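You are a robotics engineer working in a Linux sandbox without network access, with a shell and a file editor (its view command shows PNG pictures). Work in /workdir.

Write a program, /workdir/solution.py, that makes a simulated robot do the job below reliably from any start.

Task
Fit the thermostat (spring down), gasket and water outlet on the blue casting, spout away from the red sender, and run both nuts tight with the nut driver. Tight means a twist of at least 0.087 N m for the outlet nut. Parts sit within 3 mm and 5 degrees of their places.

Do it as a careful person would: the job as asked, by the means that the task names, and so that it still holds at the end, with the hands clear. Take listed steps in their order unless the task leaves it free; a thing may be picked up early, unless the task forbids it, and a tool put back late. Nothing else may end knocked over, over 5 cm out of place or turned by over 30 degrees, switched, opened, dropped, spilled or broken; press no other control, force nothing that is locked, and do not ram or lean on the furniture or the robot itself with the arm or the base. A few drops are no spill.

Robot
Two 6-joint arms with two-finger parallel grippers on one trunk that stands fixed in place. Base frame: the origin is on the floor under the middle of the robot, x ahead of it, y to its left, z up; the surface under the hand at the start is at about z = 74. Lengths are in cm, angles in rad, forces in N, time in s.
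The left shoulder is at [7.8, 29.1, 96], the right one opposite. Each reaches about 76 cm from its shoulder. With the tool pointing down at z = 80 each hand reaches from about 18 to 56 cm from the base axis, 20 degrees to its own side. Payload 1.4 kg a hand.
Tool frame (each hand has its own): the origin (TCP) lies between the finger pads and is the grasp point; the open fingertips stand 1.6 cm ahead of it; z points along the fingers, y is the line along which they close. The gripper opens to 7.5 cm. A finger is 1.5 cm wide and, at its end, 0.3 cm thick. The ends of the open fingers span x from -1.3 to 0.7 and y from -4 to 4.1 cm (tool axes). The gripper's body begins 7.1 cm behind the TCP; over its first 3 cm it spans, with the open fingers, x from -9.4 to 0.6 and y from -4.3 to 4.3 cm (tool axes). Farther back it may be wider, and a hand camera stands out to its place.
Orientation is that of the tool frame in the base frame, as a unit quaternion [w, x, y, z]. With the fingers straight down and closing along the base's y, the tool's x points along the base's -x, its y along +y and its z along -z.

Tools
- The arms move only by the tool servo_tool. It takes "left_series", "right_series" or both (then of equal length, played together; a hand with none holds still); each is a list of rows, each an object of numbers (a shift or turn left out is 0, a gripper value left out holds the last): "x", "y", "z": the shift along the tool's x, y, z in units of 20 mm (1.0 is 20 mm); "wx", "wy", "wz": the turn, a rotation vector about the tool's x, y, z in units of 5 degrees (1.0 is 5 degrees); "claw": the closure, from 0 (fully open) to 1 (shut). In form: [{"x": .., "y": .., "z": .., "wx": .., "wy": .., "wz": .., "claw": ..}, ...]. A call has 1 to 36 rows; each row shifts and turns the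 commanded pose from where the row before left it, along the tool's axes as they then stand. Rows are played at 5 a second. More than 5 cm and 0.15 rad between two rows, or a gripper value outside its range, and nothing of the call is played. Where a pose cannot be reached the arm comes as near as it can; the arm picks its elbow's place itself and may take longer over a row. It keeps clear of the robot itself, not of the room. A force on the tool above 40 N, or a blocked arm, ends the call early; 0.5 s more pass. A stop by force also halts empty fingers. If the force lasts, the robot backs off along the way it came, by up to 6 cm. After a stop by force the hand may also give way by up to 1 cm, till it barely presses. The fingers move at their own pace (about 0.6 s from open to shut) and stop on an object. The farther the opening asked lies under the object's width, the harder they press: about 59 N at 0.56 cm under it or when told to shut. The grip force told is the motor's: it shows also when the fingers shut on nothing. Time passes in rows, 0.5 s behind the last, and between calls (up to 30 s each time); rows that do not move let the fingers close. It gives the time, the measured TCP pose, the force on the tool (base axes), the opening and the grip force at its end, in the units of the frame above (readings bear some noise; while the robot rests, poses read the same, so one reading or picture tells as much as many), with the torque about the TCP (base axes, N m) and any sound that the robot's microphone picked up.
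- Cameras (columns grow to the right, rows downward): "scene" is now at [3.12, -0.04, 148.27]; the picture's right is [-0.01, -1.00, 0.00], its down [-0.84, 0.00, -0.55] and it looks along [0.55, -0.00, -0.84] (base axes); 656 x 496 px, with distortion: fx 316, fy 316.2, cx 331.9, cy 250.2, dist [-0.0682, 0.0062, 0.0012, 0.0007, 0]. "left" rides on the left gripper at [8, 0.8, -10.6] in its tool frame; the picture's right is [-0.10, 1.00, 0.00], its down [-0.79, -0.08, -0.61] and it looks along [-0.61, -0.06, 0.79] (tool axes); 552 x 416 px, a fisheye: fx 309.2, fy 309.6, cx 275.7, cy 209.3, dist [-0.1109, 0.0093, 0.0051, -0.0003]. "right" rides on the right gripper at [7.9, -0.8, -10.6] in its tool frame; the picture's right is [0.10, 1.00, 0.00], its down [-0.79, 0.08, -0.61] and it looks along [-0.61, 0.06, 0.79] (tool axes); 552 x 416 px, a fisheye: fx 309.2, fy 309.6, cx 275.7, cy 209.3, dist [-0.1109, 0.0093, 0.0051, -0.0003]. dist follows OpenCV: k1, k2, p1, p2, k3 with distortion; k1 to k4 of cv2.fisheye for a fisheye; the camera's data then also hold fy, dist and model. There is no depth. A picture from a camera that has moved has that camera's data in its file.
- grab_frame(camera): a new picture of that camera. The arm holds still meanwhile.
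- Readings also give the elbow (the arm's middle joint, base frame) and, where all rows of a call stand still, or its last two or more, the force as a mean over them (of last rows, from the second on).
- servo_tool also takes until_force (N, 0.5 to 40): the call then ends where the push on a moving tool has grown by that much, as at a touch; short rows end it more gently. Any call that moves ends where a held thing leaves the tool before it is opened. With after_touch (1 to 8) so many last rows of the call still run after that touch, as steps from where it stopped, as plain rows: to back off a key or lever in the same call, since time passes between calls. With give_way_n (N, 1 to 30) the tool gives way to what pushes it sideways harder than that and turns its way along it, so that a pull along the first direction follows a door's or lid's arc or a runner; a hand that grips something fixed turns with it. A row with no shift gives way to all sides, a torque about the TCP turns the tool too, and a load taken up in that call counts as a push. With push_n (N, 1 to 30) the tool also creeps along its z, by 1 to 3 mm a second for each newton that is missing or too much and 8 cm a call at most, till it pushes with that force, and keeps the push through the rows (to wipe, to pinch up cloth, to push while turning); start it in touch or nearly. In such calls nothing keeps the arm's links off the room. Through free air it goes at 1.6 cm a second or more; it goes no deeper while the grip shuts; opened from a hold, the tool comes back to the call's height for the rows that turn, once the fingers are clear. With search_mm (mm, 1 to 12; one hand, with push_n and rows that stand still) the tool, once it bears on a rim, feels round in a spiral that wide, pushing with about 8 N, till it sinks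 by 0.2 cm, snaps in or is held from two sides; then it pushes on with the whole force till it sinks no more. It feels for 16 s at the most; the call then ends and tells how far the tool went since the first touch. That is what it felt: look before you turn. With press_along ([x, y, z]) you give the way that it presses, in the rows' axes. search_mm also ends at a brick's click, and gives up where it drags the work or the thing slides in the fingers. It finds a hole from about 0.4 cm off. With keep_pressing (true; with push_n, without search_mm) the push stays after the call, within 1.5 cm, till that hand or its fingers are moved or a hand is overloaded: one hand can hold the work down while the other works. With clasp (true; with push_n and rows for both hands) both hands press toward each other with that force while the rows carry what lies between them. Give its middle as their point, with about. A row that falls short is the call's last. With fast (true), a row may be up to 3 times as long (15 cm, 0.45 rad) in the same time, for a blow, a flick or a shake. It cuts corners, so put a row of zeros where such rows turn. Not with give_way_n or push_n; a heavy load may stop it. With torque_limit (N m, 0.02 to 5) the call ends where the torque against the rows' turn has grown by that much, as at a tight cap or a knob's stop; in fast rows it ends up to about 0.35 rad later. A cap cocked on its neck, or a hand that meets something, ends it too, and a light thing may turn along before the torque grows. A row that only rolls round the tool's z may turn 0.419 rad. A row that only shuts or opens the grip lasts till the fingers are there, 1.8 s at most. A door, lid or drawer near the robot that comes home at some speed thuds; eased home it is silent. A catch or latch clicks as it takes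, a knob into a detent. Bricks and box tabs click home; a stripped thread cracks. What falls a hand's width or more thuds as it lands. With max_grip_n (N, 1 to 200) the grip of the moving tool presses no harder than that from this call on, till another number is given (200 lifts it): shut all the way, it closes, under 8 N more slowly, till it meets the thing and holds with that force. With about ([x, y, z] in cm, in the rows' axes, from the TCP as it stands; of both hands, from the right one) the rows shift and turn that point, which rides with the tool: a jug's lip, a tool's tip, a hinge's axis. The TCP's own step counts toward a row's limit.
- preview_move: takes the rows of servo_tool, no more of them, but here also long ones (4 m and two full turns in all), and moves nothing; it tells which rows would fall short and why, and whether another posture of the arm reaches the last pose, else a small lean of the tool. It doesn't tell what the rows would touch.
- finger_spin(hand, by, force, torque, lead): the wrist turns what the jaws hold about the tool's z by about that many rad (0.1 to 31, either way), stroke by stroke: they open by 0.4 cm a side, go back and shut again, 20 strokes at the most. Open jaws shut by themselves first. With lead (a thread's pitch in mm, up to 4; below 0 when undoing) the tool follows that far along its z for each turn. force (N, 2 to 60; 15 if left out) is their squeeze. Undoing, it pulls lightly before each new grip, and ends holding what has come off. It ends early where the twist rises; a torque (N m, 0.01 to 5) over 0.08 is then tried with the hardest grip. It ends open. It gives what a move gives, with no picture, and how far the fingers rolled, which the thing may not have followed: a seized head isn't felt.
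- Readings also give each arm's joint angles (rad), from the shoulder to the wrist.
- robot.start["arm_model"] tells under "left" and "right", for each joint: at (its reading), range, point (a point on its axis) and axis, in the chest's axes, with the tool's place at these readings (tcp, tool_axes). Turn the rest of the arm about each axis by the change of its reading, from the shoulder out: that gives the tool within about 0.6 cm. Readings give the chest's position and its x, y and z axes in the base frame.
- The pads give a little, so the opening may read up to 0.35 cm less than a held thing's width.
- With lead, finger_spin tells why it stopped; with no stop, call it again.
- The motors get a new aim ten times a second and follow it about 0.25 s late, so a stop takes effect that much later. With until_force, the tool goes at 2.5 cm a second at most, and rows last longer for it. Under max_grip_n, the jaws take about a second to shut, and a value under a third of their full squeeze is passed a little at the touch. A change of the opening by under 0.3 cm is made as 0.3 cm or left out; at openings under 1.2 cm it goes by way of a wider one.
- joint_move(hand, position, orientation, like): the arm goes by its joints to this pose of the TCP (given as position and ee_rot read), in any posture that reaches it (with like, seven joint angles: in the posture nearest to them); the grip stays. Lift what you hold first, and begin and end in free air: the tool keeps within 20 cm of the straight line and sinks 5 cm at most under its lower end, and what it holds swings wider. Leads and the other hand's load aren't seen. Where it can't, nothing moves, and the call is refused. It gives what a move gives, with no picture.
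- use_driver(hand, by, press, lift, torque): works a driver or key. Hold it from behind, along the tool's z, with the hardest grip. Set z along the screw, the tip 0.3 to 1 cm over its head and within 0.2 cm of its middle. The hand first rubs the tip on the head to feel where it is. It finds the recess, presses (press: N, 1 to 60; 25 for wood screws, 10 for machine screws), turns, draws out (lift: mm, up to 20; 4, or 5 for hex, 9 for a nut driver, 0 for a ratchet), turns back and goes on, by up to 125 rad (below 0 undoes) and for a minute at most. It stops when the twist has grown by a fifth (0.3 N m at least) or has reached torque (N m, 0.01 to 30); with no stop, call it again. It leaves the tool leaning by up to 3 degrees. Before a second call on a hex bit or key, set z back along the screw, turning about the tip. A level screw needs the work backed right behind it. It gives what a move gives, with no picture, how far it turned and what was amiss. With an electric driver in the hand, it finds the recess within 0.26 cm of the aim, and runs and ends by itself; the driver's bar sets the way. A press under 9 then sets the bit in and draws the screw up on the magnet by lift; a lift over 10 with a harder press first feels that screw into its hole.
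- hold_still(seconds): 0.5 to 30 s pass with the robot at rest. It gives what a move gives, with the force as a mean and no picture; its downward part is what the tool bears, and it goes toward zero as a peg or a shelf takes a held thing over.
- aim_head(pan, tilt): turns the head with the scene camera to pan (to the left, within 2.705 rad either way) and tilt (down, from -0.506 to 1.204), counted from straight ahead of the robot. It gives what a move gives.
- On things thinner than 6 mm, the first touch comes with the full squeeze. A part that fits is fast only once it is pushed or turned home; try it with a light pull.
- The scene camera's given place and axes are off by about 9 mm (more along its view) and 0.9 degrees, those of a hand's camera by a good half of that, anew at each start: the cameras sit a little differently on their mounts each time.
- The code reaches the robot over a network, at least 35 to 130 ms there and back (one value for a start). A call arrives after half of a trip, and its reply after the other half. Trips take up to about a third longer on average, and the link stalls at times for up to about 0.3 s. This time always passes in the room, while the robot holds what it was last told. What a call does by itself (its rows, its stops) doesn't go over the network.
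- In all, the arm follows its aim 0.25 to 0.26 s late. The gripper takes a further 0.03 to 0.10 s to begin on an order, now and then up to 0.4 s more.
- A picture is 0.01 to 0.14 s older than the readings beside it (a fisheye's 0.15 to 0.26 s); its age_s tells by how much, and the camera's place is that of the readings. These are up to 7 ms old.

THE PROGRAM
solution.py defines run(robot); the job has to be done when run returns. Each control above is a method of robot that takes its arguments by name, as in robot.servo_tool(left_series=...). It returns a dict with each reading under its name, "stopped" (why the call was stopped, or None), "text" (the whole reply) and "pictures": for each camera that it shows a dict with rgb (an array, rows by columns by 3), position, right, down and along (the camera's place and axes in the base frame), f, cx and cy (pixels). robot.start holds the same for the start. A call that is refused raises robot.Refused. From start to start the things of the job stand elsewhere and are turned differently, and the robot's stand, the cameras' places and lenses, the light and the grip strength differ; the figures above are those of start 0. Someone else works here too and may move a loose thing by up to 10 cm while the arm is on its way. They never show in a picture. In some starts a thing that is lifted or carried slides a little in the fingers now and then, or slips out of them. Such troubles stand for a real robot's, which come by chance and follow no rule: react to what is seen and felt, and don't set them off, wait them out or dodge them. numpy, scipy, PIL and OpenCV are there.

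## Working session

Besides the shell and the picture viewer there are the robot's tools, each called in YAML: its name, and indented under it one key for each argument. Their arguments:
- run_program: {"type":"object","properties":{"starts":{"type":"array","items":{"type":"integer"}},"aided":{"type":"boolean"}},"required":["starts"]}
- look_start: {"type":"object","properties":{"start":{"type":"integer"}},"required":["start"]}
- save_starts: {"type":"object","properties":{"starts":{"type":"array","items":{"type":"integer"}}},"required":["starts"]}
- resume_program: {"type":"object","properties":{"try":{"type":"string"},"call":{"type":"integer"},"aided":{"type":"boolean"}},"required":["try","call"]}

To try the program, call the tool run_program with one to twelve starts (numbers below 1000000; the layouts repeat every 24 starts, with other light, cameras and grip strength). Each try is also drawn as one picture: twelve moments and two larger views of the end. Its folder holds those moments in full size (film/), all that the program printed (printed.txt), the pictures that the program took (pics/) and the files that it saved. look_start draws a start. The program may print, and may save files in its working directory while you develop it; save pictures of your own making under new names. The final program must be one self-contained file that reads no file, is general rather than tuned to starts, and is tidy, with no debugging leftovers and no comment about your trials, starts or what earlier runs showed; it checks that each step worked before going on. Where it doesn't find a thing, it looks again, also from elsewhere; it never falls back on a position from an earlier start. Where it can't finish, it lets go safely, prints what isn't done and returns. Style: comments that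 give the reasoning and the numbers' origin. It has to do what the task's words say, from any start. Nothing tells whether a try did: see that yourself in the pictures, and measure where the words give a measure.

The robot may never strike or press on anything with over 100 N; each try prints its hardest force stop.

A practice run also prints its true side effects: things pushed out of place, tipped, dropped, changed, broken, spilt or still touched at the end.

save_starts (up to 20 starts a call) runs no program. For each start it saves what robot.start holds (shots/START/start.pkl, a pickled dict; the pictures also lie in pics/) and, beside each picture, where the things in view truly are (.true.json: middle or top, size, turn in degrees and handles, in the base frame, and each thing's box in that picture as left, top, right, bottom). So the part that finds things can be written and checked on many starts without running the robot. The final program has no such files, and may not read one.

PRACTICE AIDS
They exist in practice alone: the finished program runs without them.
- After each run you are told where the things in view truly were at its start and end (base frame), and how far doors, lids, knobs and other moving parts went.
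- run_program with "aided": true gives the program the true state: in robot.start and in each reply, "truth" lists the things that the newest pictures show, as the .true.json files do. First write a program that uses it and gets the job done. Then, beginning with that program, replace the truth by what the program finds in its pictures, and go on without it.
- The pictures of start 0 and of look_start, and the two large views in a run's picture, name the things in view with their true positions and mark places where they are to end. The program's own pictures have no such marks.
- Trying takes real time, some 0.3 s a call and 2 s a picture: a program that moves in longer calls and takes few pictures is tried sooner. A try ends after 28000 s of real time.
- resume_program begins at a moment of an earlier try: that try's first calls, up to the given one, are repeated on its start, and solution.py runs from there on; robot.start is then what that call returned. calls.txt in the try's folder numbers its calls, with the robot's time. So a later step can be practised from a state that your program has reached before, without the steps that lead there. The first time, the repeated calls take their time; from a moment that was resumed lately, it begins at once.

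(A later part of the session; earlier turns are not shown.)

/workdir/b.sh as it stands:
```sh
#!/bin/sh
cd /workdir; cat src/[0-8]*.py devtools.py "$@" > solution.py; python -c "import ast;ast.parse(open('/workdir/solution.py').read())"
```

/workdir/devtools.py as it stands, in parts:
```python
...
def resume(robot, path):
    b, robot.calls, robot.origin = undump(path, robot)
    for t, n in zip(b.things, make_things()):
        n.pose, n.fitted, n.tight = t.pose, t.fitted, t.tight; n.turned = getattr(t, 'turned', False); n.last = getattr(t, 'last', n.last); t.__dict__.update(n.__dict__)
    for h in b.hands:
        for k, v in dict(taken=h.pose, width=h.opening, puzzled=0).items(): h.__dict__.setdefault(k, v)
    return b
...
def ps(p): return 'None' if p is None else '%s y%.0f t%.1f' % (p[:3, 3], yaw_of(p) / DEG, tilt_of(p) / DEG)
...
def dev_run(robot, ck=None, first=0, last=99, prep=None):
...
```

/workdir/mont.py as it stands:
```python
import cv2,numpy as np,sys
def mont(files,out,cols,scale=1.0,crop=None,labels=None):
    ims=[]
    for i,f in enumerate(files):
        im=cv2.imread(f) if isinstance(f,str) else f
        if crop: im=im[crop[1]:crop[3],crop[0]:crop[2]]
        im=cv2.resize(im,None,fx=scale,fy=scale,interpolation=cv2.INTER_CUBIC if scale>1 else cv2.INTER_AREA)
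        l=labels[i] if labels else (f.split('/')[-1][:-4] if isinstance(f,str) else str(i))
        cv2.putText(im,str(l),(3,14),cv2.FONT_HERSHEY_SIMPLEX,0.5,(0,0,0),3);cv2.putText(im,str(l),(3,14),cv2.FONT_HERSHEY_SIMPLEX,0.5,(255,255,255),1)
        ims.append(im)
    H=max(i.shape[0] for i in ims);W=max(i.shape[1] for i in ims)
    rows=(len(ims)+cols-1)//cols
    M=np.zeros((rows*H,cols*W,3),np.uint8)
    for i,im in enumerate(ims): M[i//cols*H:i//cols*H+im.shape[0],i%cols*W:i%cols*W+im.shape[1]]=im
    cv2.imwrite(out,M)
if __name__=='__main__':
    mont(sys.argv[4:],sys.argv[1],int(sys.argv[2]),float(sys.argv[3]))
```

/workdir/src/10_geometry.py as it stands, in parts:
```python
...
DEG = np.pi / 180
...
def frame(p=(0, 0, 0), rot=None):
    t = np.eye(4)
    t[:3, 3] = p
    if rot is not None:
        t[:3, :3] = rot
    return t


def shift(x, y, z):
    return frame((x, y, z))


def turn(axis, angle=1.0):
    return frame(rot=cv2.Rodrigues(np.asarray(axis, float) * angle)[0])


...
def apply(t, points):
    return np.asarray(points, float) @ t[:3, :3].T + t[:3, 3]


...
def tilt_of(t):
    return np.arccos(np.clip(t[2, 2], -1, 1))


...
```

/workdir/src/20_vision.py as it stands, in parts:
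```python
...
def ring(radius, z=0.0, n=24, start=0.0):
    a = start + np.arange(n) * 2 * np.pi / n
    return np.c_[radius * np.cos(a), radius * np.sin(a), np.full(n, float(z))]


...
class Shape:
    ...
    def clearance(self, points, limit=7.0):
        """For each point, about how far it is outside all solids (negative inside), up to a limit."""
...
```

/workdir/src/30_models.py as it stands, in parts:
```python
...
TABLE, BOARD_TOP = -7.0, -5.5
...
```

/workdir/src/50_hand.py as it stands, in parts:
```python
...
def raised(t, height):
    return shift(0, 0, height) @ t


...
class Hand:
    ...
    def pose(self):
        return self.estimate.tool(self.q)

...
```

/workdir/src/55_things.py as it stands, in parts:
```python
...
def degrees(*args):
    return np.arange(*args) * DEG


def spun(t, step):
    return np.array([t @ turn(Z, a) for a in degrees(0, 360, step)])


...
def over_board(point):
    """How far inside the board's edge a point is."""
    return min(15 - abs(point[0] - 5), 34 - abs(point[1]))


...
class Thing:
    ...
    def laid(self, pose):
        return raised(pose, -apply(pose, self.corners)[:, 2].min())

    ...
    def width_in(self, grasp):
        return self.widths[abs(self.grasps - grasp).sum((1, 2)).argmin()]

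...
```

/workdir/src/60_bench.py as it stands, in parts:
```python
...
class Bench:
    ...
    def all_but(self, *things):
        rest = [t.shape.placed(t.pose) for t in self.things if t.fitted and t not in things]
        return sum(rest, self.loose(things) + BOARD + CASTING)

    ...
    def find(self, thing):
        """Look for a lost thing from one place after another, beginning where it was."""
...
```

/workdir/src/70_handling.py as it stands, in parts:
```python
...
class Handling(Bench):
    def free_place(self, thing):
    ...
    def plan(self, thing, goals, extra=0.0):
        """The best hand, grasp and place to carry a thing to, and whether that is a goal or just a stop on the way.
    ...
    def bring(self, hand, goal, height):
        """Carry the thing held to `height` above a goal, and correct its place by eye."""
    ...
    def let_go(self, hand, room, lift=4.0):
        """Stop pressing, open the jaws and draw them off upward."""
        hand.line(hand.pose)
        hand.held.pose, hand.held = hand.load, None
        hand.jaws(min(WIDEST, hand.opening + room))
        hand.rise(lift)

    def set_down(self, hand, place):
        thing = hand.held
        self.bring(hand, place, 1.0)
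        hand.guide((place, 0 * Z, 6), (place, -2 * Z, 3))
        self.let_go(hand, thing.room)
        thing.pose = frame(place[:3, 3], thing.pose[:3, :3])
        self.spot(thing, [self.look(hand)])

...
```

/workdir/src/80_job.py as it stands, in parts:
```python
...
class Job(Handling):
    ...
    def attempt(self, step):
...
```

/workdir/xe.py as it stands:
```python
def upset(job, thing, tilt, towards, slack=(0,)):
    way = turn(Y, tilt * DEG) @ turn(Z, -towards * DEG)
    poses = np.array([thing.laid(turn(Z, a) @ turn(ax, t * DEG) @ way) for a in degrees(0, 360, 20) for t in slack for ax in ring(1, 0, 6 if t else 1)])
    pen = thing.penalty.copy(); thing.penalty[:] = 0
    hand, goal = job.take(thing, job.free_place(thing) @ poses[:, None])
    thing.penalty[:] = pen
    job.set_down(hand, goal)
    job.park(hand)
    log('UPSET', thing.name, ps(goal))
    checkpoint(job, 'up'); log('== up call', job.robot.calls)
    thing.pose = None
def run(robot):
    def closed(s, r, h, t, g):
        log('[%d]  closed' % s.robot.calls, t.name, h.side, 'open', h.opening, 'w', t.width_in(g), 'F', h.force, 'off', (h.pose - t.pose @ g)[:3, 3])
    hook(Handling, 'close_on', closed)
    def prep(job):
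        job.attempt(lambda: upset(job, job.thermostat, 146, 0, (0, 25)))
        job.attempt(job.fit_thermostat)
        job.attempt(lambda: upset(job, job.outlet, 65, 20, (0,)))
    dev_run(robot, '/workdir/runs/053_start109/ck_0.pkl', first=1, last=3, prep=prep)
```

```bash
cd /workdir && python - <<'EOF'
s=open('xe.py').read()
s=s.replace("slack=(0,)):","slack=(0,), up=0):").replace("job.free_place(thing) @ poses[:, None])","raised(job.free_place(thing), up) @ poses[:, None])")
s=s.replace("    job.set_down(hand, goal)\n","    if up: job.bring(hand, goal, 0); job.let_go(hand, 2.5)\n    else: job.set_down(hand, goal)\n")
s=s.replace("146, 0, (0, 25))","146, 0, (0, 15, 30), 2.5)")
open('xe.py','w').write(s)
EOF
./b.sh xe.py; cat > t_th.py <<'EOF'
from dev import *
job=resume(type('R',(),{})(),'runs/053_start109/ck_0.pkl')
d=job.thermostat; rng=np.random.default_rng(1)
print(len(d.grasps),(d.widths<3).sum())
obst=job.all_but(d)+job.room
way = turn(Y, 146 * DEG)
poses = np.array([d.laid(turn(Z, a) @ turn(ax, t * DEG) @ way) for a in degrees(0, 360, 20) for t in (0,15,30) for ax in ring(1, 0, 6 if t else 1)])
P=d.pose; pen=d.penalty.copy(); d.penalty[:]=0
for up in (1,2.5,4):
    d.pose=P
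    try: h,g,p,fin=job.plan(d,raised(job.free_place(d),up)@poses[:,None]); print(up,fin,ps(p))
    except Failed: print(up,'no')
d.penalty[:]=pen
n=0
while n<14:
    c=rng.normal(size=2)*[8,10]
    R=d.laid(turn(Z,rng.uniform(0,6.3))@turn(Y,146*DEG)@turn(Z,rng.uniform(0,6.3)))
    if abs(over_board(c))<3: continue
    T=shift(*c,BOARD_TOP if over_board(c)>0 else TABLE)@R
    if obst.clearance(apply(raised(T,.1),d.corners)).min()<0: continue
    n+=1; d.pose=T; out=[]; t0=time.time()
    for k in range(5):
        try: h,g,p,fin=job.plan(d,spun(d.goal,15)[:,None])
        except Failed: out.append('FAIL'); break
        out.append('%s w%.1f lean%.0f>%.0f t%.0f'%(h.side[0],d.width_in(g),np.arccos(-(d.pose@g)[2,2])/DEG,np.arccos(-(p@g)[2,2])/DEG,tilt_of(p)/DEG))
        if fin: out.append('OK'); break
        az=np.arctan2(p[1,2],p[0,2])
        d.pose=p if tilt_of(p)>2.3 else frame([*p[:2,3],TABLE])@d.laid(turn(Z,az)@turn(Y,56*DEG))
    print(c.round(),'az %.0f'%(np.arctan2(T[1,2],T[0,2])/DEG),' | '.join(out),'%.0fs'%(time.time()-t0),flush=True)
EOF
timeout 500 python t_th.py
```

```text
600 240
1 no
2.5 no
4 True [-16.     6.    -0.57] y108 t118.4
[-22. -19.] az -165 r w2.5 lean52>51 t86 | r w3.1 lean33>30 t0 | OK 2s
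[ -4. -16.] az 23 r w2.5 lean51>63 t86 | l w3.1 lean46>30 t0 | OK 2s
[ 7. -0.] az 170 r w2.5 lean49>47 t146 | l w2.5 lean57>44 t86 | l w3.1 lean48>23 t0 | OK 5s
[-13.   3.] az 174 r w2.5 lean57>37 t71 | r w3.1 lean21>38 t0 | OK 4s
[-6.  8.] az 9 l w2.5 lean53>56 t86 | l w3.1 lean33>30 t0 | OK 2s
[ -3. -15.] az -40 r w2.5 lean4>4 t146 | r w2.5 lean41>66 t79 | l w3.1 lean39>30 t0 | OK 4s
[10.  4.] az 71 l w2.5 lean47>42 t67 | l w3.1 lean64>23 t0 | OK 4s
[14. -1.] az 26 l w2.5 lean56>57 t146 | r w2.5 lean38>56 t86 | l w3.1 lean48>23 t0 | OK 5s
[ 12. -15.] az 132 FAIL 1s
[  2. -12.] az 145 r w2.5 lean33>33 t146 | l w2.5 lean57>42 t79 | l w3.1 lean28>30 t0 | OK 4s
[ 7. -2.] az 112 FAIL 2s
[ -5. -12.] az 160 r w2.5 lean47>50 t67 | r w3.1 lean33>30 t0 | OK 4s
[  1. -16.] az -85 r w2.5 lean41>37 t71 | r w3.1 lean3>52 t0 | OK 5s
[10. 10.] az 172 l w2.5 lean43>42 t67 | l w3.1 lean64>23 t0 | OK 5s
```

```bash
cd /workdir && sed -i 's/146, 0, (0, 15, 30), 2.5)/146, 0, (0, 15, 30), 4)/' xe.py && ./b.sh xe.py
```

```text
(no output)
```

resume_program:
  try: "053_start109"
  call: 17
  aided: true

```text
start 109: the program ran to its end; ended at 429 s after 185 calls; force stops 0; side effects: none; picture: runs/060_start109/film.png
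truly, at the start (base frame, cm): brass wax thermostat middle [37.0, 17.2, 75.8], turned 142.0 degrees; outlet gasket middle [56.0, 24.0, 76.4], turned -90.0 degrees; water outlet middle [56.4, -18.0, 79.2], turned -90.0 degrees; outlet nut middle [35.7, -16.5, 74.4], turned -121.0 degrees; outlet nut middle [37.5, -6.1, 74.4], turned -31.0 degrees; stubby nut driver middle [46.0, -27.0, 80.4], turned -90.0 degrees; water jacket casting middle [48.7, 3.0, 79.0], turned -90.0 degrees; thermostat parts board middle [54.5, 2.0, 76.2], turned -90.0 degrees
truly, at the end (base frame, cm): brass wax thermostat middle [49.6, 2.0, 80.1], turned -91.0 degrees; outlet gasket middle [49.5, 2.0, 81.1], turned -90.0 degrees; water outlet middle [50.9, 1.9, 84.9], turned -90.0 degrees; outlet nut middle [35.7, -16.5, 74.4], turned -121.0 degrees; outlet nut middle [37.5, -6.1, 74.4], turned -31.0 degrees; water jacket casting middle [48.7, 3.0, 79.0], turned -90.0 degrees; thermostat parts board middle [54.5, 2.0, 76.2], turned -90.0 degrees; thermostat leaflet middle [81.0, 2.0, 87.3], turned -90.0 degrees
Trying again, since the thermostat is not in its place.
DONE
```

```bash
cd /workdir && cut -c1-170 runs/060_start109/log.txt | grep -v "look jump" | grep -v "  held"
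```

```text
[17]  plan thermostat left pen 0.0 lean 52 q [ -25.   17.   73. -144.    4.    3.] -> [  -7.   44.   49. -109.  -66.  106.] goal
[20]  spot thermostat [-12.61  15.2   -4.46] y-10 t0.3  true [-12.5  15.2  -5.2] y-127 t0
[20]  plan thermostat left pen 0.0 lean 53 q [ -22.   17.   73. -145.   -3.   -2.] -> [  -6.   44.   49. -108.  -66.  106.] goal
[28]  closed thermostat left open 2.97 w 3.1 F [2.3 0.6 0.4] off [ 0.06 -0.    0.08]
[30]  pick thermostat True 2.97
UPSET thermostat [-16.     6.    -0.57] y108 t118.4
== up call 41
[41]  FIND thermostat
[43]  spot thermostat None  true [-15.7  -2.5  -5.1] y-33 t56
[45]  spot thermostat None  true [-15.7  -2.5  -5.1] y-33 t56
[47]  spot thermostat None  true [-15.7  -2.5  -5.1] y-33 t56
[50]  spot thermostat [-15.62  -2.96  -4.71] y-74 t55.9  true [-15.7  -2.5  -5.1] y-33 t56
[52]  spot thermostat [-15.61  -2.99  -4.66] y-73 t56.0  true [-15.7  -2.5  -5.1] y-33 t56
[52]  plan thermostat right pen 0.0 lean 61 q [  24.   41.   49. -139.   41.  -43.] -> [ 37.  49. -17. -60.  -3.  -5.] goal
[54]  spot thermostat [-15.73  -3.06  -4.68] y-74 t56.1  true [-15.7  -2.5  -5.1] y-33 t56
[54]  plan thermostat right pen 0.0 lean 61 q [  24.   42.   49. -140.   41.  -43.] -> [ 37.  49. -18. -60.  -3.  -5.] goal
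[59]  closed thermostat right open 2.97 w 3.1 F [-0.1 -0.8  2.5] off [-0.01  0.15  0.16]
[61]  pick thermostat True 2.97
[73]  rubbed 0.4 7.5 [-0.05 -0.08 -0.28] y-60 t0.2
[82]  rubbed 0.5599999999999999 7.5 [-0.08 -0.09 -0.37] y-60 t0.3
  FAIL the thermostat is not in its place
[90]  check thermostat [ 0.11 -0.11  0.01] y-60 t1.7 m 0.99  true [ 0.2 -0.1 -0.7] y2 t2
[92]  FIND thermostat
[94]  spot thermostat [ 0.19 -0.16 -0.19] y-60 t0.2  true [ 0.2 -0.1 -0.7] y2 t2
[96]  spot thermostat [ 0.22 -0.16 -0.16] y-58 t0.9  true [ 0.2 -0.1 -0.7] y2 t2
[96]  plan thermostat left pen 0.0 lean 31 q [-34.  41.  -3. -70.   3.   5.] -> [-34.  41.  -4. -69.   1.   2.] goal
[98]  spot thermostat [ 0.17 -0.11 -0.08] y-58 t2.0  true [ 0.2 -0.1 -0.7] y2 t2
[98]  plan thermostat left pen 0.0 lean 32 q [-34.  40.  -1. -72.   2.   4.] -> [-33.  41.  -4. -69.   1.   2.] goal
[104]  closed thermostat left open 2.97 w 3.1 F [ 1.  -1.   1.3] off [ 0.08 -0.12 -0.01]
[106]  pick thermostat True 2.97
[116]  rubbed 0.4 7.5 [-0.16  0.02 -0.38] y-60 t0.2
[121]  check thermostat [ 0.   -0.04 -0.17] y-60 t1.8 m 0.84  true [ 0.   0.  -0.9] y0 t0
[121]  plan outlet right pen 0.0 lean 30 q [ 14.  46.  -1. -74.  -1.  -2.] -> [ 61.  58. -13. -18. -25.  27.] goal
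[124]  spot outlet [  5.49 -20.05  -5.47] y0 t0.2  true [  6.9 -20.   -1.8] y0 t0
[124]  plan outlet right pen 0.0 lean 30 q [ 14.  46.  -1. -73.  -2.  -3.] -> [ 61.  58. -12. -18. -25.  27.] goal
[131]  closed outlet right open 5.08 w 5.2 F [0.9 0.4 0.6] off [ 0.05 -0.01  0.04]
[133]  pick outlet True 5.08
[144]  spot outlet [-19.41 -10.33  -3.3 ] y86 t60.8  true [-19.4  -6.4  -3.2] y90 t60
UPSET outlet [-20.   -10.    -3.54] y80 t65.0
== up call 145
== 1 fitting the gasket call 145 t=300 real 379
[145]  plan gasket left pen 0.0 lean 22 q [ -5.  50. -11. -47. -22. -75.] -> [-33.  45. -15. -48. -17. -45.] goal
[147]  spot gasket [ 6.5  22.06 -4.59] y-0 t0.5  true [ 6.5 22.  -4.6] y0 t0
[147]  plan gasket left pen 0.0 lean 23 q [ -5.  48.  -8. -53. -21. -64.] -> [-34.  45. -13. -52. -13. -35.] goal
[155]  closed gasket left open 1.3 w 1.35 F [ 0.8 -0.2  0.6] off [-0.05 -0.02 -0.09]
[157]  pick gasket True 1.3
[165]  rubbed 0.2 2 [-0.09  0.17  1.2 ] y0 t0.2
[168]  rubbed 0.08 0.5 [-0.09  0.06  0.58] y0 t0.1
[172]  check gasket [-0.05  0.04  0.05] y-0 t0.4 m 0.98  true [0.  0.  0.1] y0 t0
== 2 fitting the outlet call 172 t=356 real 481
[172]  FIND outlet
[175]  spot outlet [-19.19 -10.36  -3.74] y86 t60.9  true [-19.4  -6.4  -3.2] y90 t60
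[177]  spot outlet [-19.2  -10.34  -3.77] y85 t60.6  true [-19.4  -6.4  -3.2] y90 t60
[177]  plan outlet right pen 0.0 lean 31 q [ 56.  59. -18. -13. -15.  43.] -> [ 38.  48. -20. -56.  -8. -15.] goal
[179]  spot outlet [-19.26 -10.32  -3.38] y86 t60.9  true [-19.4  -6.4  -3.2] y90 t60
[179]  plan outlet right pen 0.0 lean 32 q [ 56.  59. -19. -12. -15.  44.] -> [ 38.  48. -20. -56.  -9. -15.] goal
[187]  closed outlet right open 5.06 w 5.2 F [-1.9 -2.2  0.7] off [0.09 0.06 0.02]
[189]  pick outlet True 5.06
[197]  rubbed 0.25 5 [-0.12 -0.1   0.08] y0 t0.3
[202]  check outlet [ 0.01 -0.08  0.14] y-0 t0.3 m 0.74  true [ 1.4 -0.1  3.9] y0 t0
real 624 cpu 69 {'cpu_costs': 3, 'cpu_plan': 3, 'cpu_travel': 3, 'cpu_look': 27, 'cpu_spot': 9, 'cpu_close_on': 0, 'cpu_lift': 0, 'cpu_pick': 11, 'cpu_find': 10, 'cpu_rub
```

```bash
cd /workdir && python - <<'EOF'
s=open('xe.py').read()
i=s.index("    def prep(job):")
s=s[:i]+"""    def prep(job):
        job.attempt(lambda: upset(job, job.thermostat, 56, 0, (0,)))
        job.find(job.thermostat)
        job.attempt(lambda: upset(job, job.thermostat, 146, 0, (0, 15)))
    dev_run(robot, '/workdir/runs/053_start109/ck_0.pkl', first=0, last=1, prep=prep)
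"""
open('xe.py','w').write(s)
EOF
./b.sh xe.py
```

```text
(no output)
```

resume_program:
  try: "053_start109"
  call: 17
  aided: true

```text
start 109: the program ran to its end; ended at 890 s after 471 calls; force stops 1, the hardest at 41 N; side effects: none; picture: runs/061_start109/film.png
truly, at the start (base frame, cm): brass wax thermostat middle [37.0, 17.2, 75.8], turned 142.0 degrees; outlet gasket middle [56.0, 24.0, 76.4], turned -90.0 degrees; water outlet middle [56.4, -18.0, 79.2], turned -90.0 degrees; outlet nut middle [35.7, -16.5, 74.4], turned -121.0 degrees; outlet nut middle [37.5, -6.1, 74.4], turned -31.0 degrees; stubby nut driver middle [46.0, -27.0, 80.4], turned -90.0 degrees; water jacket casting middle [48.7, 3.0, 79.0], turned -90.0 degrees; thermostat parts board middle [54.5, 2.0, 76.2], turned -90.0 degrees
truly, at the end (base frame, cm): brass wax thermostat middle [49.7, 2.0, 81.6], turned 81.0 degrees; outlet gasket middle [56.0, 24.0, 76.4], turned -90.0 degrees; water outlet middle [56.4, -18.0, 79.2], turned -90.0 degrees; outlet nut middle [35.7, -16.5, 74.4], turned -121.0 degrees; outlet nut middle [37.5, -6.1, 74.4], turned -31.0 degrees; water jacket casting middle [48.7, 3.0, 79.0], turned -90.0 degrees; thermostat parts board middle [54.5, 2.0, 76.2], turned -90.0 degrees; stubby nut driver middle [46.0, -27.0, 80.4], turned -90.0 degrees; thermostat leaflet middle [81.0, 2.0, 87.3], turned -90.0 degrees
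Trying again, since the thermostat can't be reached as it lies.
Trying again, since the right arm was stopped: stopped in row 2 (right hand): the force on the tool passed its limit at 41 N (the readings are from after the stop); the commanded pose is now the measured one.
Trying again, since the thermostat can't be reached as it lies.
Trying again, since the thermostat could not be taken.
Trying again, since the thermostat could not be taken.
Trying again, since the thermostat is not in its place.
Trying again, since the thermostat could not be taken.
Trying again, since the thermostat could not be taken.
DONE
```

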